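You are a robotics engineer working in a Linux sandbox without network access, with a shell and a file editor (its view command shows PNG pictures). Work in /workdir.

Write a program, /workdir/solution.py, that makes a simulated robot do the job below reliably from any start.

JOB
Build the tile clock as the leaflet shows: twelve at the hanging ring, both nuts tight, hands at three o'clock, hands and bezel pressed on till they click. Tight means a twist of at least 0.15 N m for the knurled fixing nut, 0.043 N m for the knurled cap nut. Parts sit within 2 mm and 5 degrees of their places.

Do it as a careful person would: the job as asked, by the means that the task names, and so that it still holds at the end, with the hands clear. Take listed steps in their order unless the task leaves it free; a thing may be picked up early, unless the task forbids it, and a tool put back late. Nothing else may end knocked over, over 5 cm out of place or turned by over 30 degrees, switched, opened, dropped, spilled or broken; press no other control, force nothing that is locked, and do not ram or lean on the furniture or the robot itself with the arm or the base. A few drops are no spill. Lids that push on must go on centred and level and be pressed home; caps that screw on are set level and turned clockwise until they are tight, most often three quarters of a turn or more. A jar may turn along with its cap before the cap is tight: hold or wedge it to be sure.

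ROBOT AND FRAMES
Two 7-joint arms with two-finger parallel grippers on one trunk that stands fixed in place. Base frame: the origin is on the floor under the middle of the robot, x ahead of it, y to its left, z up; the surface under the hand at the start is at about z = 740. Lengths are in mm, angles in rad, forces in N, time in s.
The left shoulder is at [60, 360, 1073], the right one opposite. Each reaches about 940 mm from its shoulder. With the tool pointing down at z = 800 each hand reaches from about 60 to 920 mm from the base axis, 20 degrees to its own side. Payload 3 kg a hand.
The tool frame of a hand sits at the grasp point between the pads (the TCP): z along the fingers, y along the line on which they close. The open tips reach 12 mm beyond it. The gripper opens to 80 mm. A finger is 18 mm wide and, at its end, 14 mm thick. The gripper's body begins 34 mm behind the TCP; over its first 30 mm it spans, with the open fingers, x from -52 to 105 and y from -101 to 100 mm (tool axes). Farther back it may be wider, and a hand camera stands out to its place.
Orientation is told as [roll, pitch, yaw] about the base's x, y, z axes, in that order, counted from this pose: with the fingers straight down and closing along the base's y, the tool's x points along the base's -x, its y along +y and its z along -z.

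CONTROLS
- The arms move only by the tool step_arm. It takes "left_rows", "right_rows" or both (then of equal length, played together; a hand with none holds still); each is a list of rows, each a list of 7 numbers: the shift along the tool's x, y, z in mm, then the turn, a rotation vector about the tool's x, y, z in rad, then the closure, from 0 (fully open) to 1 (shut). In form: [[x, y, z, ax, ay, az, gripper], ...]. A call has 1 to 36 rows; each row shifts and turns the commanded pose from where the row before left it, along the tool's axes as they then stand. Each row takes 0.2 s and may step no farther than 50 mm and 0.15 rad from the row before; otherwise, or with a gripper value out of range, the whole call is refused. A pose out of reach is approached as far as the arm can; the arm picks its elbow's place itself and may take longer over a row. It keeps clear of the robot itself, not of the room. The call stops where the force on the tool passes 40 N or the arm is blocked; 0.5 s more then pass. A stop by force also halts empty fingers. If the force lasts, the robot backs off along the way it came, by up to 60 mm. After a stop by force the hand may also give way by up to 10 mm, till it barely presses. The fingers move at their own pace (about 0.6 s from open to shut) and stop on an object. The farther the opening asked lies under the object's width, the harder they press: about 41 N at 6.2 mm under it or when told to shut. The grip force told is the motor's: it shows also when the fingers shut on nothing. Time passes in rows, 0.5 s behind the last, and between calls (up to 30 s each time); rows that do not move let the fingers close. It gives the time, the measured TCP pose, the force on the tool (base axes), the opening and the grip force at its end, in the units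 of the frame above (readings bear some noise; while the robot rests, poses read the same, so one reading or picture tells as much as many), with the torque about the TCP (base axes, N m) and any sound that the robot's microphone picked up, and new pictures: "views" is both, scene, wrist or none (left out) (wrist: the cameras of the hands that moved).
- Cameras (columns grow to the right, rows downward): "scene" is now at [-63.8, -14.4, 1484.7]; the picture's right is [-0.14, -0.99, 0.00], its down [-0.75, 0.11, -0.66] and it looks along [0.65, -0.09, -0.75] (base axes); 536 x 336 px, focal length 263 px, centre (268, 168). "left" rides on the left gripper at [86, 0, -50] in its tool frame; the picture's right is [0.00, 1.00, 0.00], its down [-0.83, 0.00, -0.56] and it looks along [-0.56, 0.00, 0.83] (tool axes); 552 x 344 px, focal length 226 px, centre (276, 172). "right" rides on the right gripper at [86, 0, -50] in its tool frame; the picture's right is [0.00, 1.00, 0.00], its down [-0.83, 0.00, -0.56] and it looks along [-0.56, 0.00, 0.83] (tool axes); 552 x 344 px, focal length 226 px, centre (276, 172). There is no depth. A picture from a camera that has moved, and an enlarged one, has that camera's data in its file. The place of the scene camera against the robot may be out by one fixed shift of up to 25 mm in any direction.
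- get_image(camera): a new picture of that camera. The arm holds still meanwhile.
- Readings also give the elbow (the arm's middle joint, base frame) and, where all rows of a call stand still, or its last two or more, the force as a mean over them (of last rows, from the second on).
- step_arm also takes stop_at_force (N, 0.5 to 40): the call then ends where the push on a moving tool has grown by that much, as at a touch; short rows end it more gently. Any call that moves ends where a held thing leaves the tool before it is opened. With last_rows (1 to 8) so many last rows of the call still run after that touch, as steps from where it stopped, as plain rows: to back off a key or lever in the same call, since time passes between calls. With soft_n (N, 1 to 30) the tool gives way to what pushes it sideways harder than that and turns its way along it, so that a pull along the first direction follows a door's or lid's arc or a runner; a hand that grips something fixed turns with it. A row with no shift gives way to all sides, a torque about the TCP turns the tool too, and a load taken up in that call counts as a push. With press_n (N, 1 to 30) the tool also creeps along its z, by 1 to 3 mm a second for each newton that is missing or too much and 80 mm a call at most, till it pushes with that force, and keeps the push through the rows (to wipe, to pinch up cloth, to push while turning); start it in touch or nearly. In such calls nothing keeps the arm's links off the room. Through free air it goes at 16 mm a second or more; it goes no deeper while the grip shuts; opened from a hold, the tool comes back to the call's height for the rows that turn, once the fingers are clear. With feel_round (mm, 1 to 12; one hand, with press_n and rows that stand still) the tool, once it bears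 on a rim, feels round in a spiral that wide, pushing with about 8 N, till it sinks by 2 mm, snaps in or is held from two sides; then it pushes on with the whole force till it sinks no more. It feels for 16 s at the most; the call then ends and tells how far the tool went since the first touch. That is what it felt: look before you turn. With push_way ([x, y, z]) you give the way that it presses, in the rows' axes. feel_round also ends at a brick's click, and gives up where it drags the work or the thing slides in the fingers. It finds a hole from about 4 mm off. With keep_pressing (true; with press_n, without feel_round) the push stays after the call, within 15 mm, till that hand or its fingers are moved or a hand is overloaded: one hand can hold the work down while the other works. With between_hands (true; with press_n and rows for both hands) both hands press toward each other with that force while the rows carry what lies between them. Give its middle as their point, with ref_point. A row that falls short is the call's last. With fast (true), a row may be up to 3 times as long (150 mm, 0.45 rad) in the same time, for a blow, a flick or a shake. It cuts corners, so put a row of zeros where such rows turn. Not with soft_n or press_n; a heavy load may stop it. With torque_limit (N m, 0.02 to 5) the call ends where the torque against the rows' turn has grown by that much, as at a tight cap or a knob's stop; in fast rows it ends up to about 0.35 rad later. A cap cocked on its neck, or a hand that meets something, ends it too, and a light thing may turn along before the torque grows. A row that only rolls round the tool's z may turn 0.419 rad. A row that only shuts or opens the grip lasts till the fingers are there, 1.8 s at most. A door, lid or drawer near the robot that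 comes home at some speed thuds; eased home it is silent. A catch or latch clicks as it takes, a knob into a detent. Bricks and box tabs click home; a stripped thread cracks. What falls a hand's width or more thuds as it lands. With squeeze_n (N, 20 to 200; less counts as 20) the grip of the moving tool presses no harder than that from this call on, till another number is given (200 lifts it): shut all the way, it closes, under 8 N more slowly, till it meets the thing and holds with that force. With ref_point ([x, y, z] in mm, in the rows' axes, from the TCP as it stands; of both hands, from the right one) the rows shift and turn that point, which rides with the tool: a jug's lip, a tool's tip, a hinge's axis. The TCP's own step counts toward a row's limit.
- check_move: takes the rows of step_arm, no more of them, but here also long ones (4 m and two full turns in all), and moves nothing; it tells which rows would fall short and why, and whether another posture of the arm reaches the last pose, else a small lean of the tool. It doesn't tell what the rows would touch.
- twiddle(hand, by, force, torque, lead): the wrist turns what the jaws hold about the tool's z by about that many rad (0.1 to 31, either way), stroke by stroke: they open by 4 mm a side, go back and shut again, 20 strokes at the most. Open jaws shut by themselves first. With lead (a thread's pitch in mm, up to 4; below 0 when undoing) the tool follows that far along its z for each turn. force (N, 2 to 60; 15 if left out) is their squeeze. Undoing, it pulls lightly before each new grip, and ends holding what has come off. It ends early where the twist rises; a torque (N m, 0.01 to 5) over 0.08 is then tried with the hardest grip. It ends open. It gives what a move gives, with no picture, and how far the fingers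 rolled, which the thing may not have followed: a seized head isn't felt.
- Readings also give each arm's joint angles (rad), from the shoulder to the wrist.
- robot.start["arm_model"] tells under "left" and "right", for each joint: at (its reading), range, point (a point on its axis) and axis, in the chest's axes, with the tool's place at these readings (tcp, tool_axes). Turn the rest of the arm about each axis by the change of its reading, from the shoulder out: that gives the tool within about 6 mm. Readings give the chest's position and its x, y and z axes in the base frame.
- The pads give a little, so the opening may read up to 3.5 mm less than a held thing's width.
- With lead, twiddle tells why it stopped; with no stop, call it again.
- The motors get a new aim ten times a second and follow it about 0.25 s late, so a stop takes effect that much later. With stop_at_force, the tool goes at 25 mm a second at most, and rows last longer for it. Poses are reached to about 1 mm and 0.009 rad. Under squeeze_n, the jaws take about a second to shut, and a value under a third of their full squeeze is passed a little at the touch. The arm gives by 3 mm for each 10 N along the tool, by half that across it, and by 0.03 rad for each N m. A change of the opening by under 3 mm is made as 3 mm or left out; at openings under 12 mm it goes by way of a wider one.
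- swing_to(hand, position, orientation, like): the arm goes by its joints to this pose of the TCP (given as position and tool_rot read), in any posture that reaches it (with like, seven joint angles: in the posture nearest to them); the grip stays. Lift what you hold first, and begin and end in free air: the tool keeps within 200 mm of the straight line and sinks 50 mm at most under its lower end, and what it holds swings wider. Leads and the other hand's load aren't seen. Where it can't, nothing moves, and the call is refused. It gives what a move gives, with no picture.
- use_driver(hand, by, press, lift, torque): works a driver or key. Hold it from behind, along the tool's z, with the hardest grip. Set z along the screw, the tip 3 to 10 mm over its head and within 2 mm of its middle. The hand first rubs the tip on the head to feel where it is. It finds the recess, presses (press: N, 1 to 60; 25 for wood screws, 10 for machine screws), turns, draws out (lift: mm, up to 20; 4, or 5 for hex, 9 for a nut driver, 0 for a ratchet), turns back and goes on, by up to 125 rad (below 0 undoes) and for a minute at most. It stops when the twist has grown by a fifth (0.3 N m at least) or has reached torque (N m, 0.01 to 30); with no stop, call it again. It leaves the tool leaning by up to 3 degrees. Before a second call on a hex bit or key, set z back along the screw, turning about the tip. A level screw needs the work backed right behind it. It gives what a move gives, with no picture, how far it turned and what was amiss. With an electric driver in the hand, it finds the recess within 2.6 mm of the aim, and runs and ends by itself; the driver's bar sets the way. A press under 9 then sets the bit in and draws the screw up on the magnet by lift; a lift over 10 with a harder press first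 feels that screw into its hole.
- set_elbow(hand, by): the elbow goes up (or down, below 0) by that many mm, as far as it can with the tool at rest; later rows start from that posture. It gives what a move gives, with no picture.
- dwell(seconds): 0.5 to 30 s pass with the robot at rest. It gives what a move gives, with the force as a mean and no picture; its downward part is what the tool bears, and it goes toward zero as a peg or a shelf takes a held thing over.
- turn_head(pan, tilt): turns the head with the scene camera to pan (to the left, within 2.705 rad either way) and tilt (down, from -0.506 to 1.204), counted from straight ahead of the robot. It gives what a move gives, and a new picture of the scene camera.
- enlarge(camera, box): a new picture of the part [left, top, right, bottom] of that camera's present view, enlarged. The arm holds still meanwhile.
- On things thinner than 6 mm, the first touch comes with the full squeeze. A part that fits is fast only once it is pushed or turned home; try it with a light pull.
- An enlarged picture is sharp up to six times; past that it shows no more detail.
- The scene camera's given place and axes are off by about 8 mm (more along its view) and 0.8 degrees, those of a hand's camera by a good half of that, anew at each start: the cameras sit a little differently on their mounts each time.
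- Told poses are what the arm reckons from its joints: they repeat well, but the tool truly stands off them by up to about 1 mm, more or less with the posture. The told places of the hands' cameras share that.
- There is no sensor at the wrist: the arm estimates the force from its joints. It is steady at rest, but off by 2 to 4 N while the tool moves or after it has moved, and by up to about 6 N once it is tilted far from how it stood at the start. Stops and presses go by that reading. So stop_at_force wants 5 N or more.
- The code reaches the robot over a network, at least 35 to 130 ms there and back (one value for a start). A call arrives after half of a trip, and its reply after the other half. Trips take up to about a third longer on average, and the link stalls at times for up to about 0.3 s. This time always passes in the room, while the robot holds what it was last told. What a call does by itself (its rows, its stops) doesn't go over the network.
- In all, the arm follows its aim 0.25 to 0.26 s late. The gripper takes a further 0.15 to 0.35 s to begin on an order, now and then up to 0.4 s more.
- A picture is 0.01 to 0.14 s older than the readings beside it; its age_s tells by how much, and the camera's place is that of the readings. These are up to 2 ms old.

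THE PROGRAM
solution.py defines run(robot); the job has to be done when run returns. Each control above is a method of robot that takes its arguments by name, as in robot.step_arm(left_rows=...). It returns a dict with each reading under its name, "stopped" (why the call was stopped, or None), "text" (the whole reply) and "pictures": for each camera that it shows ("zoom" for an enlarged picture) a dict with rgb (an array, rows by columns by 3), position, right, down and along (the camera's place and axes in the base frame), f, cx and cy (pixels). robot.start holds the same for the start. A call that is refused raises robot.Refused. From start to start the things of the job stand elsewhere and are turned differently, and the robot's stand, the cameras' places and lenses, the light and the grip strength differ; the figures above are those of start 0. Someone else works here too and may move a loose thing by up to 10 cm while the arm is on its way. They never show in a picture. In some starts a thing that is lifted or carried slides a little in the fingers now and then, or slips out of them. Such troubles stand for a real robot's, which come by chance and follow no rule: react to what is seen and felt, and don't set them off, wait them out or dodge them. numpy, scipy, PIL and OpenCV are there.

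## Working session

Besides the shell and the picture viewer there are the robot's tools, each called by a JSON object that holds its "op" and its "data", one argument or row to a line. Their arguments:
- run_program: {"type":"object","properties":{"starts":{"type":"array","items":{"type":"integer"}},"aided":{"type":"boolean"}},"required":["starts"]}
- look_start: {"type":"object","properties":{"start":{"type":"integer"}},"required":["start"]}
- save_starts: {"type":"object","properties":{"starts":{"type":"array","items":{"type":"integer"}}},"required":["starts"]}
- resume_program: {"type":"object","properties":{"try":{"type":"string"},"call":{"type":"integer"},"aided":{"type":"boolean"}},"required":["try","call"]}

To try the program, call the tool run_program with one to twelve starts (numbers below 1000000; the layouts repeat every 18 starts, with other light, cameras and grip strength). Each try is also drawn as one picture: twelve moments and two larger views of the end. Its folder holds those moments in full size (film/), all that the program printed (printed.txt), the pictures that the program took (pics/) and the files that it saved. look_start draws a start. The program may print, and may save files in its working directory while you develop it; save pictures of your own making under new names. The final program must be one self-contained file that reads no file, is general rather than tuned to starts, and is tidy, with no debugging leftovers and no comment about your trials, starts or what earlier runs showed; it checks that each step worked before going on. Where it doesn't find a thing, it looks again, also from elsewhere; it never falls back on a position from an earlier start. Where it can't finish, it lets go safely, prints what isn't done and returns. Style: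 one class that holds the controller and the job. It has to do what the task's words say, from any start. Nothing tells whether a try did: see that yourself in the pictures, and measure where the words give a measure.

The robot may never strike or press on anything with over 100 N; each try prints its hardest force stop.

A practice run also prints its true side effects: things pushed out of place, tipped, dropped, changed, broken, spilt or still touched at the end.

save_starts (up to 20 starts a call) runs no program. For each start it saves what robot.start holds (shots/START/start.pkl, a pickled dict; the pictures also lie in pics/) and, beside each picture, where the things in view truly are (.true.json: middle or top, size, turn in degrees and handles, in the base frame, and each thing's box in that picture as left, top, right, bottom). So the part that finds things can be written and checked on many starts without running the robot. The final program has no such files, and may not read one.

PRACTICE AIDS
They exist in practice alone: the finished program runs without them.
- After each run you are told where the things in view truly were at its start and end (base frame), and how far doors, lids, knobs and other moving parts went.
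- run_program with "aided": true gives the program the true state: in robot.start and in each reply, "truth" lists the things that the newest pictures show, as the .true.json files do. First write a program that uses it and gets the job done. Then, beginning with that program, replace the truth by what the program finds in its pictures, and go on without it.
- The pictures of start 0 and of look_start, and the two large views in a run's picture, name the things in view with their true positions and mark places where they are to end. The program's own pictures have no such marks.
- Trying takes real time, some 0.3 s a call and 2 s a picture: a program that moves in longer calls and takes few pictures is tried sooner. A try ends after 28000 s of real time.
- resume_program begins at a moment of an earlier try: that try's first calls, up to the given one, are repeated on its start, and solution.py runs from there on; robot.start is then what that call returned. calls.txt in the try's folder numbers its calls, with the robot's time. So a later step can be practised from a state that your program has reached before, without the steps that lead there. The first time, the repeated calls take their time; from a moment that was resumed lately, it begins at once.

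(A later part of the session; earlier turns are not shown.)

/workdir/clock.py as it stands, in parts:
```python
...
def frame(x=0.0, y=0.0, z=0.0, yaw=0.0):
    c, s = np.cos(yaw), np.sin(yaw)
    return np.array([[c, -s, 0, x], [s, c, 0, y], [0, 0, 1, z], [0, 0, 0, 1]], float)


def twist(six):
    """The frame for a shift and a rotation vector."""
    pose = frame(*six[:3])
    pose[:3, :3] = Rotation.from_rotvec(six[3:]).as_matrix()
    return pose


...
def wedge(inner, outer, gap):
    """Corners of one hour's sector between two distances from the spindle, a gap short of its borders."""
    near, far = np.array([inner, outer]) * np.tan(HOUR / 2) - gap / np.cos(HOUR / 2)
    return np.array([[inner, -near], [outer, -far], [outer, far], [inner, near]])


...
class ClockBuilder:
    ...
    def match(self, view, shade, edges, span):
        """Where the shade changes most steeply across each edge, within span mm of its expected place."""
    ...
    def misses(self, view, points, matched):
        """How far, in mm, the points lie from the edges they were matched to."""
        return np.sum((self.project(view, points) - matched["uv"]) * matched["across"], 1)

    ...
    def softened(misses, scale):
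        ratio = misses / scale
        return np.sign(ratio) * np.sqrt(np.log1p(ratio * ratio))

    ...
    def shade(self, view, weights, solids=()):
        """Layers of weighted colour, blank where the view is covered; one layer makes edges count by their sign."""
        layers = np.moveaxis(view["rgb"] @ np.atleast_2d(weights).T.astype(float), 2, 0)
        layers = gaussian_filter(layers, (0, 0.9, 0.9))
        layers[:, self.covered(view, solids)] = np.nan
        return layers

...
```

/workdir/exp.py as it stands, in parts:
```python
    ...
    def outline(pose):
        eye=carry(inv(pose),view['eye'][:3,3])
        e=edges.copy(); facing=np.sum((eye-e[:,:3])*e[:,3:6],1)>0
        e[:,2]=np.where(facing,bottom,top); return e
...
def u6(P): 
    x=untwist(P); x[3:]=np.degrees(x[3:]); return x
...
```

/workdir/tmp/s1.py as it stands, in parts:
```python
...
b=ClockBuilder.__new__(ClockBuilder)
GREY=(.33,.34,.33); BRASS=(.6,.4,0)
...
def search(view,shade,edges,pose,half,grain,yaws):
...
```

View /workdir/tmp/a.png

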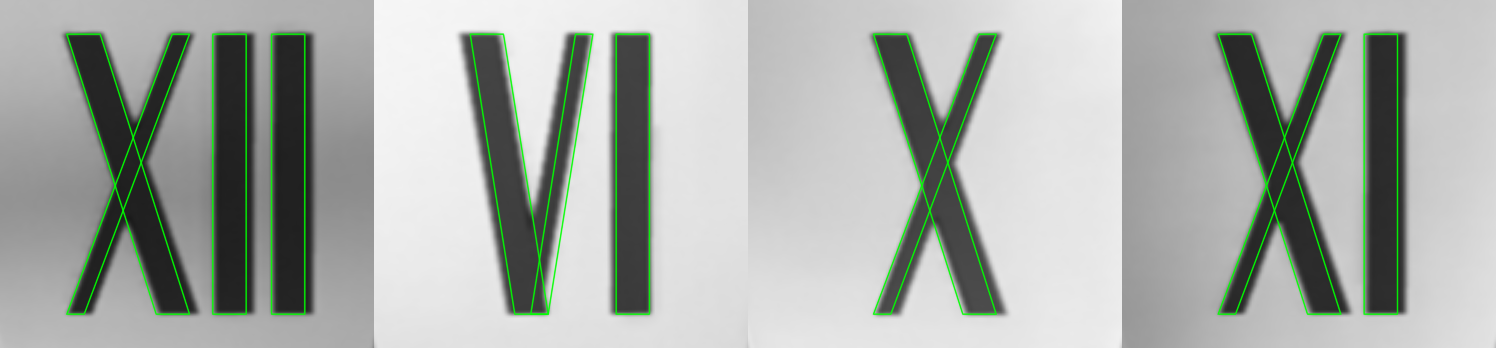

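```bash
cd /workdir; cat > tmp/s5.py <<'E'
import sys; sys.path.insert(0,'/workdir'); sys.path.insert(0,'/workdir/tmp')
from s1 import *
def strokes(numeral,q):
    S={"I":(q['ci'],[(0,0,q['ti'])]),"V":(q['cv'],[(q['v1'],q['v2'],q['tv']),(q['v3'],q['v4'],q['tn'])]),"X":(q['cx'],[(-q['x1'],q['x1'],q['tx']),(q['x2'],-q['x2'],q['tm'])])}
    left=sum(S[c][0] for c in numeral)/2; out=[]
    for c in numeral:
        w,ss=S[c]; m=left-w/2
        for top,foot,t in ss: out.append(np.array([[q['lo'],m-foot-t/2],[q['hi'],m-top-t/2],[q['hi'],m-top+t/2],[q['lo'],m-foot+t/2]]))
        left-=w
    return out
def pe(c,z,ns):
    rows=[]
    for a,bb,n in zip(c,np.roll(c,-1,0),ns):
        d=(bb-a)/np.linalg.norm(bb-a)
        for t in (np.linspace(.1,.9,n) if n>1 else [.5]): rows.append([*(a+t*(bb-a)),z,d[1],-d[0],0,d[0],d[1],0,0])
    return np.array(rows)
Q=dict(ci=4.4,ti=2.8,cv=10.8,v1=-3.6,v2=0,tv=2.8,v3=3.7,v4=.3,tn=1.6,cx=10.8,x1=3.5,x2=3.9,tx=2.8,tm=1.6,lo=-3,hi=18,zn=10.1,zt=9.9,gap=1.72,ri=40.1,ro=89.9,bias=0.)
def model(n,q,keep=None):
    P=strokes(n,q)
    E=np.vstack([pe(s,q['zn'],(12,1,12,1)) for s in P]); E[:,3:5]*=-1
    if keep is None: keep=np.array([sum(cv2.pointPolygonTest(s.astype(np.float32),tuple(e[:2]-.9*e[3:5]*-1),True)>-.5 for s in P)==0 for e in E])
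    W=wedge(q['ri'],q['ro'],q['gap'])-[65,0]
    top=pe(W,q['zt'],(20,20,20,8)); foot=top.copy(); foot[:,9]=q['zt']
    return np.vstack([E[keep],foot]),keep
V=pickle.load(open('runs/009_start0/views.pkl','rb'))
if isinstance(V,tuple): V=V[0]
_,T=pickle.load(open(f'runs/008_start0/views.pkl','rb'))
D=[]
for k,(n,name) in enumerate([('XII','twelve'),('VI','six'),('X','ten'),('XI','eleven')]):
    t=T[f'hour {name} tile']; P=frame(*t['centre'][:2],740,np.radians(t['yaw']+90))
    for j in (0,1):
        v=V[4*k+j]; sh=b.shade(v,GREY); E,keep=model(n,Q)
        if j: 
            R=inv(V[4*k]['tool'])@P; R[:3,3]=[0,0,16.5]; P=v['tool']@R
        p,share,_=b.fit(v,sh,E,P,np.array([3,3,2,.02,.02,.05]),(2,1,.6))
        print(n,j,u6(inv(P)@p),share); P=p
        D.append([v,sh,n,keep,p])
def matchidx(v,sh,E,p):
    O=b.outline(v,p,E); m=b.match(v,sh,O,.7)
    idx=[np.argmin(np.linalg.norm(O[:,:3]-x,axis=1)) for x in m['points']]
    return m,idx
K=list(Q)
for it in range(2):
    M=[matchidx(v,sh,model(n,Q,keep)[0],p) for v,sh,n,keep,p in D]
    def res(x):
        q=dict(zip(K,x[:len(K)])); r=[]
        for i,((v,sh,n,keep,p),(m,idx)) in enumerate(zip(D,M)):
            d=x[len(K)+6*i:][:6]
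            r.append(b.softened(b.misses(v,b.outline(v,p@twist(d),model(n,q,keep)[0])[idx,:3],m)+q['bias']*np.linalg.norm(m['across'],axis=1),.12))
            r.append(d/([3,3,.3,.005,.005,.05] if i%2==0 else [3,3,3,.03,.03,.05]))
        return np.r_[np.concatenate(r),(x[:len(K)]-[Q[k] for k in K])/1]
    x=least_squares(res,np.r_[[Q[k] for k in K],np.zeros(6*len(D))],max_nfev=20).x
    Q=dict(zip(K,x[:len(K)])); print({k:round(float(v),2) for k,v in Q.items()})
    for i,d in enumerate(D): d[4]=d[4]@twist(x[len(K)+6*i:][:6])
for d in D: print(u6(d[4]),u6(inv(d[0]['tool'])@d[4]@FINGERS_DOWN))
E
python3 tmp/s5.py
```

```text
XII 0 [ 0.41 -0.68 -0.03  0.08 -0.08  0.  ] 1.0
XII 1 [-0.65 -0.18  0.47 -0.44 -0.13  1.18] 0.926829268292683
VI 0 [-0.52 -0.62 -0.25 -0.1  -0.02 -0.58] 1.0
VI 1 [-0.75  0.19  0.53  0.48 -0.39  0.19] 0.975
X 0 [-0.58  0.23 -0.05 -0.04  0.07  0.1 ] 1.0
X 1 [-0.08 -0.71  0.47 -0.43 -0.27  0.69] 1.0
XI 0 [ 0.74 -0.01 -0.2   0.04 -0.02 -0.24] 1.0
XI 1 [ 0.04  0.3   0.58 -0.34 -0.02  0.75] 1.0
{'ci': 4.4, 'ti': 2.8, 'cv': 10.8, 'v1': -3.6, 'v2': 0.0, 'tv': 2.8, 'v3': 3.7, 'v4': 0.3, 'tn': 1.6, 'cx': 10.8, 'x1': 3.5, 'x2': 3.9, 'tx': 2.8, 'tm': 1.6, 'lo': -3.0, 'hi': 18.0, 'zn': 10.1, 'zt': 9.87, 'gap': 1.7, 'ri': 40.09, 'ro': 89.92, 'bias': -0.03}
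{'ci': 4.4, 'ti': 2.8, 'cv': 10.8, 'v1': -3.6, 'v2': 0.0, 'tv': 2.8, 'v3': 3.7, 'v4': 0.3, 'tn': 1.6, 'cx': 10.8, 'x1': 3.5, 'x2': 3.9, 'tx': 2.8, 'tm': 1.6, 'lo': -3.0, 'hi': 18.0, 'zn': 10.1, 'zt': 9.85, 'gap': 1.68, 'ri': 40.08, 'ro': 89.93, 'bias': -0.09}
[644.67 237.77 739.93   0.13   0.13 174.  ] [-20.61   0.87  86.16  -0.47   0.09 -89.74]
[644.7  238.88 809.09   0.99   0.   174.51] [ -0.2   -0.65  16.01  -0.19  -0.45 -90.96]
[ 681.89  110.8   739.77   -0.09    0.1  -131.59] [-19.55   1.47  86.57   0.12   0.22  90.74]
[ 682.79  111.14  810.16   -0.32    0.07 -132.04] [-0.2   0.76 15.94  0.04 -0.47 90.55]
[566.4  130.84 739.95  -0.08   0.06  34.09] [-18.46  -0.71  86.53   0.19   0.   -89.9 ]
[567.33 130.22 809.49  -0.28  -0.36  34.62] [ -0.72  -0.08  16.01   0.32  -0.58 -90.64]
[455.79 100.7  739.81   0.02   0.01 108.75] [-20.12   1.23  86.3    0.01   0.07 -89.45]
[456.3  101.67 809.81  -0.14  -0.36 108.91] [  0.3    0.04  15.89   0.24  -0.24 -90.22]
```

```bash
cd /workdir; sed -i 's/e\[:2\]-.9\*e\[3:5\]\*-1/e[:2]-.9*e[3:5]/' tmp/s5.py; python3 tmp/s5.py
```

```text
XII 0 [ 0.42 -0.65  0.06  0.14 -0.22  0.04] 1.0
XII 1 [ 0.12  0.47  0.97 -0.76 -0.07  1.12] 0.9925925925925926
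VI 0 [-0.52 -0.65 -0.17 -0.07 -0.09 -0.61] 1.0
VI 1 [ 0.07 -0.93  1.39  0.2  -0.53 -0.07] 0.9905660377358491
X 0 [-0.58  0.3   0.06  0.17 -0.09  0.21] 1.0
X 1 [ 0.16 -0.03  0.99 -0.16 -0.47  1.03] 1.0
XI 0 [ 0.75  0.05 -0.07  0.2  -0.18 -0.17] 1.0
XI 1 [ 0.14  0.76  0.94 -0.14 -0.28  1.2 ] 1.0
{'ci': 4.41, 'ti': 1.99, 'cv': 10.95, 'v1': -3.54, 'v2': -0.07, 'tv': 1.94, 'v3': 3.76, 'v4': 0.08, 'tn': 0.79, 'cx': 11.01, 'x1': 3.47, 'x2': 3.67, 'tx': 1.98, 'tm': 0.84, 'lo': -2.58, 'hi': 17.68, 'zn': 10.05, 'zt': 9.76, 'gap': 1.14, 'ri': 39.69, 'ro': 90.32, 'bias': -2.69}
{'ci': 4.41, 'ti': 1.7, 'cv': 10.96, 'v1': -3.53, 'v2': -0.08, 'tv': 1.61, 'v3': 3.74, 'v4': 0.09, 'tn': 0.51, 'cx': 11.01, 'x1': 3.43, 'x2': 3.64, 'tx': 1.67, 'tm': 0.54, 'lo': -2.48, 'hi': 17.58, 'zn': 10.06, 'zt': 9.8, 'gap': 1.03, 'ri': 39.59, 'ro': 90.43, 'bias': -3.41}
[644.68 237.88 739.89   0.21   0.08 174.04] [-20.72   0.87  86.2   -0.49   0.03 -89.78]
[643.99 238.23 809.73   0.38  -0.39 173.94] [  0.53  -0.02  15.37   0.33  -0.37 -90.4 ]
[ 681.87  110.82  739.92   -0.15   -0.02 -131.63] [-19.52   1.47  86.42   0.14   0.11  90.78]
[ 681.52  111.36  811.11    0.07    0.19 -131.61] [ 0.9   0.09 15.   -0.25 -0.25 90.12]
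[566.35 130.92 740.18   0.1   -0.09  34.19] [-18.37  -0.71  86.31  -0.06  -0.04 -89.99]
[566.91 131.05 810.31   0.16  -0.37  34.72] [  0.2    0.03  15.19  -0.11  -0.36 -90.74]
[455.8  100.72 739.9    0.2   -0.02 108.86] [-20.14   1.24  86.21  -0.16   0.01 -89.55]
[455.77 101.47 810.36   0.11  -0.17 109.01] [  0.86   0.02  15.34  -0.02  -0.11 -90.32]
```

```bash
cd /workdir; sed -i "s/+q\['bias'\]\*np/+0*np/" tmp/s5.py; python3 tmp/s5.py | tail -9; grep -v '^   ' runs/009_start0/log.txt | head -30
```

```text
{'ci': 4.42, 'ti': 3.09, 'cv': 11.0, 'v1': -3.59, 'v2': 0.03, 'tv': 3.1, 'v3': 3.85, 'v4': 0.05, 'tn': 1.93, 'cx': 10.99, 'x1': 3.6, 'x2': 3.82, 'tx': 3.08, 'tm': 1.93, 'lo': -3.0, 'hi': 18.08, 'zn': 9.72, 'zt': 9.01, 'gap': 1.33, 'ri': 39.94, 'ro': 90.04, 'bias': -0.0}
[644.68 238.09 740.02   0.07   0.02 174.  ] [-20.93   0.89  86.08  -0.38   0.07 -89.74]
[644.01 238.34 810.05   0.08  -0.8  173.76] [  0.42  -0.03  15.05   0.69  -0.44 -90.22]
[ 682.12  110.58  739.86   -0.07    0.1  -131.57] [-19.87   1.46  86.48   0.1    0.23  90.72]
[ 681.54  111.3   811.46    0.11   -0.04 -131.75] [ 0.85  0.06 14.64 -0.34 -0.43 90.26]
[566.57 130.62 740.07   0.06   0.06  34.11] [-18.75  -0.69  86.41   0.06   0.08 -89.92]
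[567.02 130.89 810.56  -0.17  -0.4   34.66] [  0.01   0.04  14.94   0.19  -0.56 -90.69]
[456.05 100.82 739.94   0.04   0.07 108.76] [-20.4    1.25  86.17  -0.02   0.12 -89.46]
[455.91 101.53 810.64  -0.21  -0.44 108.92] [  0.71   0.03  15.06   0.32  -0.31 -90.24]
twelve fit [ 0.43 -1.23 -0.73  0.2  -0.03 -0.01] 1.0
at grip t 6.4 [644.5 238.4 755.9] [ 0.23  0.34 84.  ] F [0.7, -1.0, -0.4] T [0.07, 0.05, -0.1] w 72.0 0.1 | None | {}
err [-0.08  0.22 -0.13 -0.2   0.14 -0.01]
shut t 8.3 [644.5 238.3 755.7] [ 0.23  0.23 83.48] F [0.6, 1.0, -1.5] T [-0.1, 0.02, -0.09] w 49.3 23.4 | None | {}
held [-0.23 -0.02  0.07 -0.03  0.2   0.51] [ 0.12 -0.59 -0.02 -0.76  0.15  0.23] 0.9382716049382716
case [-0.28  0.29 -0.83  0.07  0.07 -0.31] 0.90625
hover t 16.2 [622.3 -83.7 785.8] [  0.     0.23 -97.92] F [1.1, -1.5, -0.2] T [0.02, 0.04, 0.0] w 49.3 22.8 | None | {}
err [ 0.05 -0.7   8.3   0.23 -0.   -0.61]
down t 17.9 [622.6 -83.4 775.8] [  0.     0.11 -97.29] F [2.6, -0.5, 2.8] T [0.07, 0.32, -0.1] w 49.3 23.2 | None | {}
err [ 0.3  -0.38 -1.7   0.11  0.    0.02]
clock: 17.9
left_position: [622.6, -83.4, 775.8]
left_tool_rot: [0.0, 0.002, -1.698]
left_contact_force: [2.6, -0.5, 2.8]
left_ft_torque: [0.07, 0.32, -0.1]
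left_gripper_width: 49.3
left_grasp_force: 23.2
left_joint angles: [0.243, 1.025, 0.553, 1.421, -0.625, 0.878, -0.714]
left_elbow: [347.1, 244.0, 1176.9]
right_position: [379.5, -419.7, 949.8]
right_tool_rot: [0.0, 0.0, 0.0]
right_contact_force: [-0.3, 0.3, 1.5]
right_ft_torque: [-0.08, -0.05, -0.11]
right_gripper_width: 80.0
right_grasp_force: 0.0
right_joint angles: [0.03, -0.513, -0.251, 2.915, -0.183, 0.733, -0.054]
right_elbow: [-25.1, -383.1, 1388.1]
left joints allow a turn about the tool's z of: [3.142, -3.491]
chest position: [0.1, 0.0, 1072.8]
chest axes: [[1.0, 0.0, 0.0], [0.0, 1.0, 0.0], [0.0, 0.0, 1.0]]
```

```bash
cd /workdir; python3 - <<'E'
s=open('tmp/s5.py').read()
s=s.replace("pe(s,q['zn'],(12,1,12,1)) for s in P]); E[:,3:5]*=-1","pe(s,q['zt'],(12,1,12,1)) for s in P]); E[:,3:5]*=-1; E[:,9]=q['zt']-q['zn']")
s=s.replace("zn=10.1,zt=9.9,gap=1.72,ri=40.1,ro=89.9","zn=9.9,zt=9.1,gap=1.35,ri=40.,ro=90.").replace("range(2):\n    M","range(3):\n    M")
open('tmp/s5.py','w').write(s)
E
python3 tmp/s5.py; python3 - <<'E'
import pickle,cv2,numpy as np
V=pickle.load(open('/workdir/runs/009_start0/views.pkl','rb'))
if isinstance(V,tuple): V=V[0]
cv2.imwrite('/workdir/tmp/a.png',np.hstack([cv2.resize(V[k]['rgb'][:,:,::-1],None,fx=1.35,fy=1.35,interpolation=cv2.INTER_CUBIC) for k in (4,13)]))
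E
```

```text
XII 0 [ 0.43 -0.83  0.26  0.46 -0.24  0.05] 0.8703703703703703
XII 1 [-0.    0.76  1.67 -0.98  0.07  0.98] 0.7851851851851852
VI 0 [-0.52 -0.47  0.02 -0.48 -0.13 -0.65] 0.9552238805970149
VI 1 [-0.03 -0.84  1.8   0.95 -0.23  0.29] 0.8130841121495327
X 0 [-0.57  0.12  0.27  0.47 -0.02  0.17] 0.990909090909091
X 1 [ 0.03  0.34  1.76 -0.38 -0.54  1.09] 0.9156626506024096
XI 0 [ 0.76 -0.13  0.13  0.49 -0.21 -0.13] 0.9044117647058824
XI 1 [ 0.02  1.18  1.75 -0.28 -0.24  1.13] 0.8623853211009175
{'ci': 4.42, 'ti': 2.53, 'cv': 11.02, 'v1': -3.61, 'v2': -0.02, 'tv': 2.52, 'v3': 3.84, 'v4': 0.02, 'tn': 1.37, 'cx': 11.03, 'x1': 3.6, 'x2': 3.82, 'tx': 2.53, 'tm': 1.39, 'lo': -2.99, 'hi': 17.96, 'zn': 10.43, 'zt': 9.89, 'gap': 1.71, 'ri': 40.14, 'ro': 89.83, 'bias': 0.0}
{'ci': 4.41, 'ti': 2.52, 'cv': 11.01, 'v1': -3.6, 'v2': 0.01, 'tv': 2.52, 'v3': 3.83, 'v4': 0.03, 'tn': 1.37, 'cx': 11.02, 'x1': 3.59, 'x2': 3.82, 'tx': 2.52, 'tm': 1.39, 'lo': -2.99, 'hi': 17.96, 'zn': 10.47, 'zt': 9.92, 'gap': 1.75, 'ri': 40.14, 'ro': 89.82, 'bias': 0.0}
{'ci': 4.41, 'ti': 2.51, 'cv': 10.99, 'v1': -3.6, 'v2': 0.0, 'tv': 2.51, 'v3': 3.82, 'v4': 0.02, 'tn': 1.36, 'cx': 11.0, 'x1': 3.59, 'x2': 3.81, 'tx': 2.51, 'tm': 1.39, 'lo': -3.0, 'hi': 17.96, 'zn': 10.5, 'zt': 9.94, 'gap': 1.77, 'ri': 40.15, 'ro': 89.82, 'bias': 0.0}
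[644.63 237.51 740.18   0.01   0.16 173.97] [-20.35   0.88  85.91  -0.42   0.17 -89.71]
[643.93 238.3  809.52   0.46  -0.27 174.02] [  0.46   0.05  15.58   0.22  -0.34 -90.48]
[ 681.64  110.98  740.1    -0.15    0.19 -131.61] [-19.25   1.44  86.24   0.19   0.28  90.76]
[ 681.55  111.21  810.85   -0.44    0.21 -132.09] [ 0.78 -0.01 15.26  0.18 -0.4  90.61]
[566.24 131.11 740.29   0.13   0.    34.16] [-18.15  -0.69  86.19  -0.04   0.06 -89.96]
[567.07 130.99 810.03   0.39  -0.56  35.02] [  0.06   0.14  15.47  -0.43  -0.43 -91.04]
[455.49 100.61 740.15   0.1    0.13 108.76] [-19.8    1.24  85.96  -0.09   0.17 -89.45]
[455.82 101.59 810.12   0.37  -0.21 109.21] [  0.78   0.12  15.58  -0.26  -0.19 -90.53]
```

View /workdir/tmp/a.png

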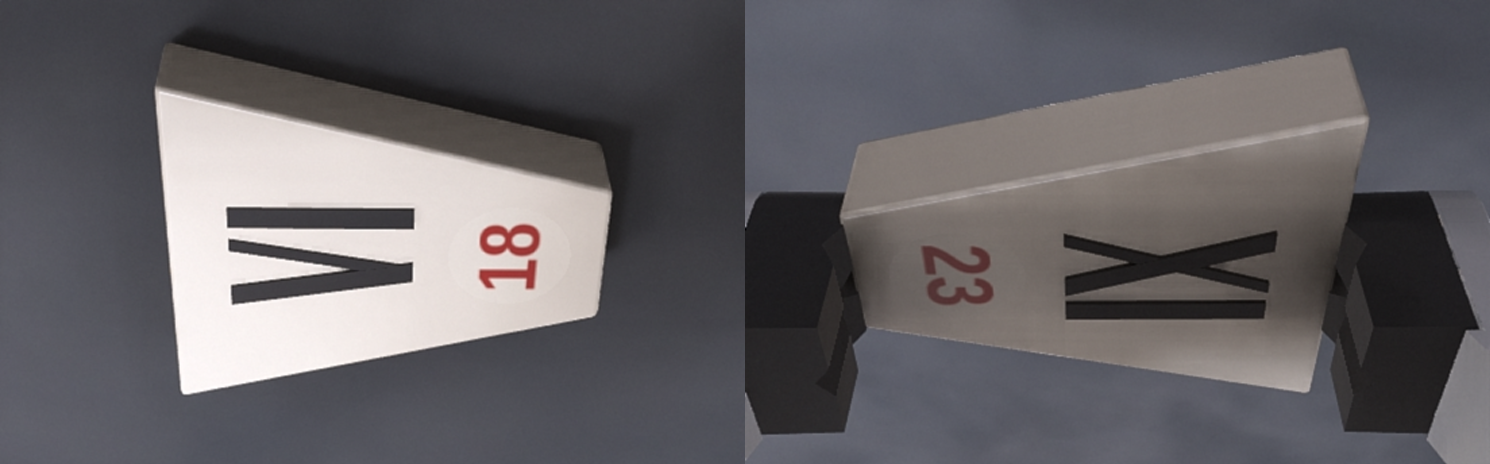

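```bash
cd /workdir
ls runs/011_start0 runs/012_start0; for r in 011 012; do cat runs/${r}_start0/*.py 2>/dev/null | head -70; done; grep -v '^ *\(left\|right\|chest\|head\|clock\)' runs/011_start0/log.txt | cut -c1-260 | tail -32
```

```text
runs/011_start0:
calls.txt
film
film.png
log.txt
pics
printed.txt
solution.py
views.pkl

runs/012_start0:
calls.txt
film
film.png
log.txt
pics
printed.txt
solution.py
views.pkl
import sys; sys.path.insert(0,'/workdir')
from exp import *
def run(robot):
    b,T=setup(robot); C=C0
    h='left'; V=[]; b.closure[h]=1
    st(b,h,'start'); height(b,h,C,'nut',20,V)
    r=b.act('step_arm',left_rows=[[0]*6+[1]]*8,press_n=6); st(b,h,'press'); txt(r)
    z=height(b,h,C,'nut',20,V)
    b.jaws(h,36); z=height(b,h,C,'nut',18,V)
    for k in range(5):
        b.move(h,C@upright(0,0,z+12.7)); st(b,h,'at')
        r=b.act('twiddle',hand=h,by=8,lead=1.5,force=20,torque=0.2); st(b,h,'twiddle'); txt(r)
        z=height(b,h,C,'nut',z-1,V)
    pickle.dump(V,open('views.pkl','wb'))
import sys; sys.path.insert(0,'/workdir')
from exp import *
def run(robot):
    b,T=setup(robot); C=C0
    B=frame(519,313.2,750,np.radians(4.2))
    h='left'; V=[]; b.closure[h]=.55
    b.move(h,frame(z=60)@b.tool(h))
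    b.move('right',upright(380,-420,950))
    for name,tip,seat,wd,yaw in (('hour hand',.7,20,15,-np.pi/2),('minute hand',.7,25.5,15,0),('cap',2.5,30.5,14,0)):
        b.move(h,frame(z=100)@C@upright(0,0,0))
        v=b.look(h,C[:3,3],100)
        C2,sh,m=b.fit(v,b.shade(v,(.6,.4,0)),DIAL_EDGES,C,np.array([5,5,.05,.002,.002,.03]),(4,2,1))
        print('case',u6(inv(C)@C2),sh); C=frame(*C2[:2,3],764,heading(C2))
        P=B@frame(*BOARD[name]); G=upright(0,0,12+tip)
        b.closure[h]=1-(wd+12)/80
        b.move(h,frame(z=100)@P@G)
        b.move(h,frame(z=45)@P@G@frame(-25))
        v=b.look(h,carry(P,EDGES[name][:,:3]),4); V.append(v)
        P2,sh,m=b.fit(v,b.shade(v,RGB),EDGES[name],P,np.array([4,4,.05,.002,.002,.05 if 'hand' in name else .002]),(3,1.5,.7))
        print(name,'fit',u6(inv(P)@P2),sh); P=P2
        b.move(h,frame(z=20)@P@G,P@G); settle(b,h,P@G); st(b,h,'at grip')
        print('err',u6(inv(P@G)@b.tool(h)))
        b.jaws(h,0,squeeze_n=200); st(b,h,'shut')
        held=inv(b.tool(h))@P
        def inhand(tag):
            v=b.look(h,carry(b.tool(h)@held,EDGES[name][:,:3]),4); V.append(v)
            P2,sh,m=b.fit(v,b.shade(v,RGB),EDGES[name],v['tool']@held,np.array([2,2,.05,.03,.03,.05 if 'hand' in name else .002]),(1.5,.7))
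            print(tag,u6(G@held),u6(G@inv(v['tool'])@P2),sh)
        inhand('gripped')
        b.move(h,frame(z=25)@b.tool(h),step=10); st(b,h,'lifted')
        held=inv(G)@frame((G@held)[0,3],0,(G@held)[2,3])
        goal=C@frame(z=seat,yaw=yaw)@inv(held)
        b.move(h,frame(z=80)@b.tool(h),frame(z=60-seat)@goal)
        inhand('hover')
        E=lambda:print('err',u6(inv(C)@b.tool(h)@held))
        b.move(h,frame(z=40-seat)@goal,step=15); settle(b,h,frame(z=40-seat)@goal); st(b,h,'hover'); E()
        b.move(h,frame(z=-2)@goal,stop_at_force=6,step=3); st(b,h,'down'); E(); txt(b.now)
        inhand('down')
        if name!='cap':
            for f in (5,10,15,20,25):
                r=b.act('step_arm',left_rows=[[0]*6+[1]]*8,press_n=f); st(b,h,f'press {f}'); txt(r); E()
                if 'click' in r['text']: print({k:v for k,v in r.items() if k not in ('text',)}); break
            inhand('pressed')
            b.jaws(h,wd+10); height(b,h,C@frame(yaw=yaw),name,seat,V); b.move(h,frame(z=70)@b.tool(h))
        else:
            b.jaws(h,22); z=height(b,h,C,'cap',36,V)
            for k in range(9):
                b.move(h,C@upright(0,0,z+14.5)); settle(b,h,C@upright(0,0,z+14.5))
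                r=b.act('twiddle',hand=h,by=8,lead=.7,force=15,torque=0.06); st(b,h,'twiddle'); txt(r)
                z=height(b,h,C,'cap',z-1,V)
                if r['stopped']: break
            b.move(h,frame(z=100)@C@upright(0,0,0)); V.append(b.look(h,C[:3,3],100))
    pickle.dump(V,open('views.pkl','wb'))
start t 55.9 [558.4 -74.4 795.7] [ 0.17  0.   -7.62] F [0.4, -1.7, -0.5] T [0.16, 0.07, 0.04] w 23.2 23.0 | stopped in row 4 (left hand): the force on the tool changed by as much as was asked; the commanded pose now lies on the row's line, as far along as the 
   seen nut [ 0.01  0.06 19.68 -0.19  0.92  0.  ] 0.78
press t 58.2 [558.5 -74.4 795.7] [ 0.17 -0.11 -7.62] F [-1.8, 0.4, 5.8] T [0.2, 0.1, 0.03] w 23.2 23.3 | None | {}
   >> []
   seen nut [ 0.02  0.08 19.76 -0.25  0.65  0.  ] 0.74
   seen nut [ 0.06  0.07 19.68 -0.15  1.26  0.  ] 0.78
at t 61.6 [557.6 -74.  793.7] [-0.29  0.   -7.1 ] F [-0.7, 0.9, -2.4] T [-0.07, -0.06, -0.07] w 36.2 0.1 | None | {}
twiddle t 92.0 [557.4 -74.6 791.9] [  -0.11   -0.4  -106.11] F [-0.9, 0.8, -0.1] T [0.0, -0.02, -0.08] w 36.2 0.0 | None | {}
   >> ['fingers rolled: 7.994', 'strokes: 4']
   seen nut [-0.37  0.04 17.66  0.84 -0.82 -0.  ] 0.72
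at t 95.5 [557.9 -74.4 794.1] [ 0.    0.17 -7.1 ] F [0.5, 0.3, -0.4] T [-0.06, 0.18, -0.14] w 36.2 0.1 | None | {}
twiddle t 126.5 [557.4 -74.4 793.2] [  -0.4     0.17 -105.88] F [0.8, 0.3, -1.3] T [0.04, 0.13, 0.01] w 36.7 0.0 | None | {}
   >> ['fingers rolled: 7.994', 'strokes: 4']
   seen nut [-0.41  0.05 16.04  1.23 -0.9  -0.  ] 0.75
at t 130.0 [557.6 -74.  793.2] [-0.23 -0.4  -7.51] F [0.2, 0.0, -0.4] T [0.02, 0.04, -0.08] w 36.7 0.1 | None | {}
twiddle t 160.5 [557.3 -74.1 791.5] [  -0.11    0.11 -105.71] F [1.4, -0.5, -0.2] T [0.14, 0.14, -0.1] w 35.6 0.0 | None | {}
   >> ['fingers rolled: 7.994', 'strokes: 4']
   seen nut [-0.58  0.06 14.1   1.08 -1.4   0.  ] 0.75
at t 164.0 [558.3 -74.3 791.6] [ 0.   -0.17 -7.1 ] F [1.0, -1.0, -0.9] T [0.14, 0.09, -0.09] w 35.6 0.0 | None | {}
twiddle t 194.1 [556.8 -73.9 789.6] [   0.4     0.29 -106.17] F [0.4, -1.8, -0.7] T [0.22, -0.02, -0.1] w 35.8 0.0 | None | {}
   >> ['fingers rolled: 7.994', 'strokes: 4']
   seen nut [-0.16  0.03 12.69 -2.18 -3.58  0.  ] 0.46
at t 197.7 [558.8 -74.1 790.5] [ 0.29  0.29 -7.1 ] F [1.1, -1.2, -1.1] T [0.24, 0.26, -0.16] w 35.8 0.1 | None | {}
twiddle t 227.4 [556.3 -73.9 789.1] [  -0.29    0.17 -156.02] F [0.8, 0.7, -1.0] T [-0.09, 0.14, -0.1] w 36.7 0.0 | the twist at the wrist rose to the torque asked for | {}
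   >> ['fingers rolled: 6.266', 'strokes: 4', 'stopped: the twist at the wrist rose to the torque asked for']
   seen nut [-0.07  0.14 12.48 -3.39 -0.11  0.  ] 0.49
```

```bash
cd /workdir; grep -v '^ *\(left\|right\|chest\|head\|clock\)' runs/012_start0/log.txt | cut -c1-230 | tail -42; tail -5 runs/012_start0/calls.txt | cut -c1-200; cat runs/012_start0/printed.txt | head
```

```text
press 25 t 296.8 [557.4 -74.1 800.7] [ 0.   -0.11 -6.99] F [-6.7, 4.7, 24.8] T [0.28, 0.19, -0.04] w 13.7 40.6 | None | {}
   >> []
err [ 0.43 -0.3  23.61  0.   -0.11  0.41]
pressed [-0.12  0.   -0.39  0.    0.    0.  ] [ 1.2   0.08 -0.38 -0.08 -0.77  0.87] 0.9594594594594594
   seen minute hand [ 0.01 -0.03 24.8  -1.   -0.71  0.88] 0.85
case [-0.06 -0.13 -0.28 -0.06  0.3  -0.01] 0.9523809523809523
cap fit [ 0.24  0.14 -0.02 -0.   -0.02 -0.  ] 0.625
   settled 1 [ 0.15 -0.14  0.42]
at grip t 306.5 [613.1 320.5 768.4] [0.   0.   4.24] F [2.0, -1.8, -1.7] T [0.24, 0.23, 0.04] w 24.7 0.1 | None | {}
err [-0.14 -0.15 -0.42 -0.    0.02 -0.04]
shut t 308.0 [613.1 320.5 768.3] [ 0.52 -0.11  4.18] F [1.1, -0.9, -1.8] T [0.13, 0.16, -0.02] w 13.0 40.7 | None | {}
gripped [-0.17  0.02 -0.32 -0.52  0.1   0.02] [ 0.88  0.2  -0.32 -0.2   0.05  0.02] 0.9523809523809523
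lifted t 309.4 [613.6 320.2 793.6] [ 0.52 -0.11  4.18] F [1.1, -1.0, -0.6] T [0.2, 0.2, -0.23] w 13.0 41.7 | None | {}
hover [-0.17  0.   -0.32  0.    0.    0.  ] [ 1.09 -0.18 -0.31 -0.63 -1.14 -0.  ] 0.7727272727272727
   settled 1 [-0.11  0.27 -0.62]
hover t 314.1 [556.9 -73.6 818.2] [ 0.11  0.   -7.39] F [-0.2, 0.0, -1.9] T [0.04, 0.1, -0.05] w 13.0 40.9 | None | {}
err [-0.15  0.29 39.38  0.11  0.    0.02]
down t 315.5 [556.9 -73.7 812.9] [ 0.    0.   -7.39] F [0.7, -0.8, -0.8] T [0.19, 0.16, 0.0] w 13.0 41.2 | stopped in row 4 (left hand): the force on the tool changed by as much as was asked; the commanded pose now lies on the row
err [-0.13  0.16 34.08  0.    0.    0.02]
   >> ["stopped in row 4 (left hand): the force on the tool changed by as much as was asked; the commanded pose now lies on the row's line, as far along as the tool got"]
down [-0.17  0.   -0.32  0.    0.    0.  ] [ 0.69  0.05 -0.32 -0.06  0.03  0.  ] 1.0
   seen cap [ 0.06  0.13 34.45 -0.66  1.04  0.  ] 0.7
   settled 0 [ 0.05  0.15 -0.05]
twiddle t 356.1 [556.5 -73.4 813. ] [   0.11    0.   -104.79] F [1.2, 1.3, -1.4] T [-0.06, 0.12, -0.12] w 22.2 0.0 | None | {}
   >> ['fingers rolled: 7.994', 'strokes: 6']
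   seen cap [-0.14 -0.01 33.86  1.21 -0.79  0.  ] 0.75
   settled 3 [-0.25  0.15  0.64]
twiddle t 391.5 [556.5 -73.5 812.1] [  -0.4    -0.29 -106.11] F [0.2, -0.6, -0.6] T [0.23, 0.13, -0.1] w 22.1 0.0 | None | {}
   >> ['fingers rolled: 7.994', 'strokes: 4']
   seen cap [-0.17 -0.01 32.97  0.8  -0.91  0.  ] 0.67
   settled 4 [ 0.05  0.25 -0.27]
twiddle t 456.3 [556.  -73.6 811.5] [  -0.11   -0.52 -104.91] F [0.8, -1.4, -1.0] T [0.3, 0.2, -0.02] w 21.4 0.1 | None | {}
   >> ['fingers rolled: 7.994', 'strokes: 10']
   seen cap [-0.1   0.01 32.29  0.36 -1.65 -0.  ] 0.58
   settled 1 [-0.05 -0.35  0.51]
twiddle t 490.0 [555.4 -73.9 811. ] [  -0.11    0.11 -105.94] F [0.5, -1.1, -1.3] T [0.18, 0.19, -0.08] w 21.4 0.1 | None | {}
   >> ['fingers rolled: 7.994', 'strokes: 4']
   seen cap [-0.11  0.02 31.33 -0.07 -0.1   0.  ] 0.45
   settled 4 [-0.85 -0.75  0.57]
twiddle t 525.1 [555.6 -73.9 810.1] [  -0.29    0.4  -111.61] F [1.1, -0.8, -2.0] T [0.13, 0.2, -0.04] w 21.5 0.0 | the twist at the wrist rose to the torque asked for | {}
   >> ['fingers rolled: 5.969', 'strokes: 4', 'stopped: the twist at the wrist rose to the torque asked for']
   seen cap [-0.18  0.04 31.28  0.53 -2.29 -0.  ] 0.59
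169 497.5 s step_arm
170 525.1 s twiddle
171 525.1 s enlarge
172 528.6 s step_arm
173 528.7 s enlarge
```

```bash
cd /workdir; cat > clock.py <<'E'
"""Builds the tile clock with two arms, guided by the hand cameras. Lengths in mm, angles in rad.

Every thing has a frame: a part's lies in the middle of its underside, the case's on the dial at the
spindle with x toward the hanging ring. Things are found by fitting their known edges to pictures.
"""
from itertools import product
from types import SimpleNamespace

import cv2
import numpy as np
from numpy.linalg import inv, norm
from scipy.ndimage import gaussian_filter, map_coordinates, maximum_filter
from scipy.optimize import least_squares
from scipy.spatial.transform import Rotation

HANDS = ("left", "right")
SIDE = {"left": 1.0, "right": -1.0}
FINGERS_DOWN = np.diag([-1.0, 1.0, -1.0, 1.0])
FINGERTIP = 12.0
CAMERA_MOUNT = np.array([[0, -0.8268, -0.5625, 86], [1, 0, 0, 0], [0, -0.5625, 0.8268, -50], [0, 0, 0, 1]])
GREY, BRASS, COLOUR = np.array([[0.33, 0.34, 0.33]]), np.array([[0.6, 0.4, 0.0]]), np.eye(3)

HOUR = np.pi / 6
DIAL_HEIGHT = 24.0
SPINDLE_HEIGHT = 37.0
TILE_HEIGHT = 9.93
NUMERALS = ("XII", "I", "II", "III", "IIII", "V", "VI", "VII", "VIII", "IX", "X", "XI")
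STEPS = ("XII", "III", "VI", "IX", "I", "II", "IIII", "V", "VII", "VIII", "X", "XI",
         "disc", "washer", "fixing nut", "bezel", "hour hand", "minute hand", "cap nut")
# For each letter: the width of its cell, and each stroke's place at the top, place at the foot and width.
LETTERS = {"I": (4.4, [(0, 0, 2.5)]),
           "V": (11.0, [(-3.6, 0, 2.5), (3.8, 0, 1.4)]),
           "X": (11.0, [(-3.6, 3.6, 2.5), (3.8, -3.8, 1.4)])}


# -------------------------------------------------------------------- frames

def frame(x=0.0, y=0.0, z=0.0, yaw=0.0):
    c, s = np.cos(yaw), np.sin(yaw)
    return np.array([[c, -s, 0, x], [s, c, 0, y], [0, 0, 1, z], [0, 0, 0, 1]], float)


def twist(six):
    """The frame for a shift and a rotation vector."""
    pose = frame(*six[:3])
    pose[:3, :3] = Rotation.from_rotvec(six[3:]).as_matrix()
    return pose


def untwist(pose):
    return np.r_[pose[:3, 3], Rotation.from_matrix(pose[:3, :3]).as_rotvec()]


def carry(pose, points):
    return np.asarray(points, float) @ pose[:3, :3].T + pose[:3, 3]


def wrap(angle):
    return (angle + np.pi) % (2 * np.pi) - np.pi


def heading(pose):
    return np.arctan2(-pose[0, 1], pose[1, 1])


def turns(count):
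    return np.arange(count) * 2 * np.pi / count


def upright(x, y, z, yaw=0.0, lean=0.0):
    """A tool pose; a positive lean points the fingers away from the camera's side."""
    return frame(x, y, z, yaw) @ FINGERS_DOWN @ twist([0, 0, 0, 0, -lean, 0])


def at_height(pose, z):
    return frame(z=z - pose[2, 3]) @ pose


def apart(a, b):
    return norm(a[:2, 3] - b[:2, 3])


def grid(xs, ys, zs):
    return np.array(list(product(xs, ys, zs)), float)


# -------------------------------------------------------------------- shapes

def line_edges(a, b, z, spacing, drop=0.0):
    """Edges are rows of point, normal toward the darker side, tangent and depth of the wall below."""
    a, b = np.asarray(a, float), np.asarray(b, float)
    length = norm(b - a)
    dx, dy = (b - a) / length
    inset = min(2 / length, 0.35)
    along = np.linspace(inset, 1 - inset, max(2, int(length / spacing)))
    return np.array([[*(a + t * (b - a)), z, dy, -dx, 0, dx, dy, 0, drop] for t in along])


def polygon_edges(corners, z, spacing, drop=0.0):
    """An anticlockwise polygon is bright inside, a clockwise one dark."""
    return np.vstack([line_edges(a, b, z, spacing, drop) for a, b in zip(corners, np.roll(corners, -1, 0))])


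def circle_edges(radius, z, drop=0.0, count=48, sign=1):
    c, s, o = np.cos(turns(count)), np.sin(turns(count)), np.zeros(count)
    return np.c_[radius * c, radius * s, o + z, sign * c, sign * s, o, -s, c, o, o + drop]


def moved(pose, edges):
    turn = pose[:3, :3].T
    return np.c_[carry(pose, edges[:, :3]), edges[:, 3:6] @ turn, edges[:, 6:9] @ turn, edges[:, 9]]


def wedge(inner, outer, gap):
    """Corners of one hour's sector between two distances from the spindle, a gap short of its borders."""
    near, far = np.array([inner, outer]) * np.tan(HOUR / 2) - gap / np.cos(HOUR / 2)
    return np.array([[inner, -near], [outer, -far], [outer, far], [inner, near]]) - [65, 0]


def strokes(numeral):
    """The raised strokes of a numeral as clockwise polygons."""
    left = sum(LETTERS[letter][0] for letter in numeral) / 2
    for letter in numeral:
        cell, bars = LETTERS[letter]
        for top, foot, width in bars:
            top, foot, half = left - cell / 2 - top, left - cell / 2 - foot, width / 2
            yield np.array([[-3, foot + half], [18, top + half], [18, top - half], [-3, foot - half]], np.float32)
        left -= cell


def inked(numeral, points):
    return np.array([any(cv2.pointPolygonTest(stroke, point, True) > -0.1 for stroke in strokes(numeral))
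                     for point in np.asarray(points).tolist()])


def numeral_edges(numeral):
    edges = np.vstack([polygon_edges(stroke, TILE_HEIGHT, 3.5, -0.55) for stroke in strokes(numeral)])
    return edges[~inked(numeral, edges[:, :2] - 1.2 * edges[:, 3:5])]


def pointer_edges(half_outline):
    """The edges of a clock hand from one side of its blade, tail first."""
    side = np.array(half_outline, float)
    blade = polygon_edges(np.vstack([side * [1, -1], side[-2::-1]]), 1.5, 2.5, 1.5)
    hub = circle_edges(7.5, 5, 5)
    return np.vstack([blade[np.abs(blade[:, 0]) > 12], hub[np.abs(hub[:, 1]) > 3]])


def thing(edges, colour, yaws, body=None, **more):
    """How a thing looks, the turns in which it is sought, and the points of its body that the hands must miss."""
    return SimpleNamespace(edges=edges, colour=colour, yaws=np.array(yaws, float), round=len(yaws) == 1,
                           body=edges[:, :3] if body is None else body, **more)


def tile(hour):
    numeral = numeral_edges(NUMERALS[hour])
    return thing(np.vstack([TILE_FACE, polygon_edges(TILE, TILE_HEIGHT, 3, TILE_HEIGHT), numeral]), GREY, turns(36),
                 np.vstack([TILE_FACE[:, :3], grid((-12, 0, 12), (-5, 5), (TILE_HEIGHT,))]), marks=numeral,
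                 seat=frame(yaw=-hour * HOUR) @ frame(65, 0, -4), entry=TILE_HEIGHT, width=50,
                 grips=[upright(0, 0, FINGERTIP + 5, yaw) for yaw in (-np.pi / 2, np.pi / 2)])


def spindle_part(edges, rest, seat, width, tips, hour=None, **more):
    """A part that rests on the board and goes over the spindle; tips is the fingertips' height over its underside."""
    return thing(np.vstack(edges), COLOUR, [0] if hour is None else turns(72), rest=frame(*rest),
                 seat=frame(z=seat, yaw=-(hour or 0) * HOUR), entry=SPINDLE_HEIGHT - seat, width=width,
                 grips=[upright(0, 0, FINGERTIP + tips, yaw) for yaw in turns(12 if hour is None else 2)], **more)


TILE = wedge(40.15, 89.83, 1.75)
TILE_FACE = polygon_edges(TILE, TILE_HEIGHT, 3)
FACE_POINTS = grid(np.arange(-2, 17, 0.5), np.arange(-13, 13.1, 0.5), (TILE_HEIGHT + 0.3,))
POCKET = moved(frame(65), polygon_edges(wedge(39.2, 90.6, 1.0)[::-1], 0, 5))
POCKET[POCKET[:, 0] < 39.3, 2] = -0.3
RIM = circle_edges(99.35, 0.2, 0, 96)
RING = moved(frame(124.35, 0, -12.9), np.vstack([circle_edges(13.65, 0, 0, 24)[np.r_[:9, 16:24]],
                                                 circle_edges(8.6, 0, 0, 16, -1)]))
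SLOPE = np.array([[1, 0, 0.55, -8], [0, 1, 0, 0], [0, 0, 1, 0], [0, 0, 0, 1]])
THINGS = {
    **{numeral: tile(hour) for hour, numeral in enumerate(NUMERALS)},
    "disc": spindle_part([circle_edges(29, 2.3, 2.3, 72), circle_edges(5.4, 8, 0, 16, -1)], (7.4, 62.1, 16), 0, 24, 3.2),
    "washer": spindle_part([circle_edges(11, 3), circle_edges(5.4, 3, 0, 24, -1)], (0, 0, 17), 8, 22, 0.5),
    "fixing nut": spindle_part([circle_edges(11.7, 7), circle_edges(5, 7, 0, 24, -1)], (48, 0.2, 14), 11, 24, 1.0,
                               thread=SimpleNamespace(pitch=1.5, length=9.0, squeeze=20, torque=0.2)),
    "hour hand": spindle_part([pointer_edges([(-17, 4.4), (-7.5, 2.7), (8, 2.3), (39, 1.7), (39.1, 5), (44, 6.5),
                                              (50, 2.3), (58, 0)])], (83.6, 76.4, 18), 20, 15, 0.7, hour=3),
    "minute hand": spindle_part([pointer_edges([(-17, 3.5), (-7.5, 2.2), (8, 1.9), (69, 1.2), (69.1, 3), (72, 4),
                                                (76.5, 1.5), (82, 0)])], (103.9, 38.5, 18), 25, 15, 0.7, hour=0),
    "cap nut": spindle_part([circle_edges(7, 9, 9)], (94, 0.4, 13.5), 30, 14, 2.5,
                            thread=SimpleNamespace(pitch=0.7, length=4.3, squeeze=15, torque=0.06)),
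    "bezel": thing(np.vstack([circle_edges(86, 10.6, 0, 144, -1), circle_edges(101.45, 14.3, 4, 48)]), COLOUR, [0],
                   np.vstack([circle_edges(r, 14, 0, 72)[:, :3] for r in (87, 104)]),
                   seat=frame(z=-4), entry=12, width=18,
                   grips=[frame(yaw=place) @ upright(95, 0, FINGERTIP + 8, yaw)
                          for place in turns(18) for yaw in (-np.pi / 2, np.pi / 2)]),
    "case": thing(RIM, BRASS, turns(96)[:8],
                  np.vstack([circle_edges(107, -4, 0, 96)[:, :3], RING[:, :3],
                             *[circle_edges(4, z, 0, 4)[:, :3] for z in (15, SPINDLE_HEIGHT)]])),
    "board": thing(polygon_edges([(-27.5, -21.3), (195, -21.3), (195, 101.8), (-27.5, 101.8)], 10, 5),
                   np.array([[1.0, 0, 0]]), np.linspace(-1.4, 1.4, 41)),
    "leaflet": thing(line_edges((0, 216), (0, -216), 0, 8), GREY, np.linspace(-0.4, 0.4, 21),
                     carry(SLOPE, grid((0,), np.arange(-232, 233, 16), np.arange(0, 270, 16)))),
    "wall": thing(line_edges((0, 200), (0, -200), 0, 8), GREY, np.linspace(-0.4, 0.4, 21),
                  grid((-5,), np.arange(-400, 401, 25), np.arange(20, 400, 40))),
}
ON_BOARD = [name for name in STEPS if hasattr(THINGS[name], "rest")]
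E
python3 -c "
import clock,time
print({k:(len(v.edges),len(v.body)) for k,v in clock.THINGS.items()})"; cp clock.py tmp/head.py
```

```text
{'XII': (168, 59), 'I': (122, 59), 'II': (138, 59), 'III': (154, 59), 'IIII': (170, 59), 'V': (133, 59), 'VI': (149, 59), 'VII': (165, 59), 'VIII': (181, 59), 'IX': (152, 59), 'X': (136, 59), 'XI': (152, 59), 'disc': (88, 88), 'washer': (72, 72), 'fixing nut': (72, 72), 'hour hand': (81, 81), 'minute hand': (102, 102), 'cap nut': (48, 48), 'bezel': (192, 144), 'case': (96, 137), 'board': (136, 136), 'leaflet': (54, 510), 'wall': (50, 330)}
```

```bash
cd /workdir; sed -n 1,60p runs/008_start0/solution.py | grep -n -i -A12 calib | head -40; grep -h -o "stopped in row[^|]*" runs/*/log.txt | sed 's/row [0-9]*/row N/' | sort | uniq -c | cut -c1-300; grep -h "heard" runs/*/log.txt | cut -c1-400 | head -5
```

```text
28:            keep('calib',b.look(h,C[:3,3],100))
29-        b.move(h,park[h])
30-    pickle.dump((V,T),open('views.pkl','wb'))
      2 stopped in row N (left hand): it sank and bears again, or is held from two sides; the commanded pose is now the measured one
      2 stopped in row N (left hand): it sank and bears again, or is held from two sides; the commanded pose is now the measured one 
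      7 stopped in row N (left hand): the arm was blocked (forearm on something outside); the commanded pose is now the measured one
      1 stopped in row N (left hand): the force on the tool changed by as much as was asked; the commanded pose now lies on the row's line, as far along as the tool got
      6 stopped in row N (left hand): the force on the tool changed by as much as was asked; the commanded pose now lies on the row's line, as far along as the tool got 
      4 stopped in row N (left hand): the force on the tool changed by as much as was asked; the commanded pose now lies on the row's line, as far along as the tool got"]
      1 stopped in row N (left hand): the force on the tool passed its limit at 40 N (the readings are from after the stop); the commanded pose is now the measured one
      1 stopped in row N (left hand): the force on the tool passed its limit at 40 N (the readings are from after the stop); the commanded pose is now the measured one 
     16 stopped in row N (left hand): the torque grew by the amount asked; the commanded pose is now the measured one
      3 stopped in row N (right hand): the force on the tool changed by as much as was asked; the commanded pose now lies on the row's line, as far along as the tool got 
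      1 stopped in row N (right hand): the force on the tool passed its limit at 40 N (the readings are from after the stop); the commanded pose is now the measured one 
press 20 t 260.0 [556.4 -73.5 796.6] [ -0.11   0.   -97.8 ] F [-6.5, 8.3, 20.0] T [0.1, 0.28, -0.05] w 13.7 41.0 | None | {'heard': 'snap'}
   >> ['heard: snap']
press 15 t 292.4 [556.6 -73.9 801.8] [ 0.23 -0.23 -6.99] F [-4.4, 1.5, 12.2] T [0.26, 0.26, -0.08] w 13.7 41.4 | None | {'heard': 'snap'}
   >> ['heard: snap']
```

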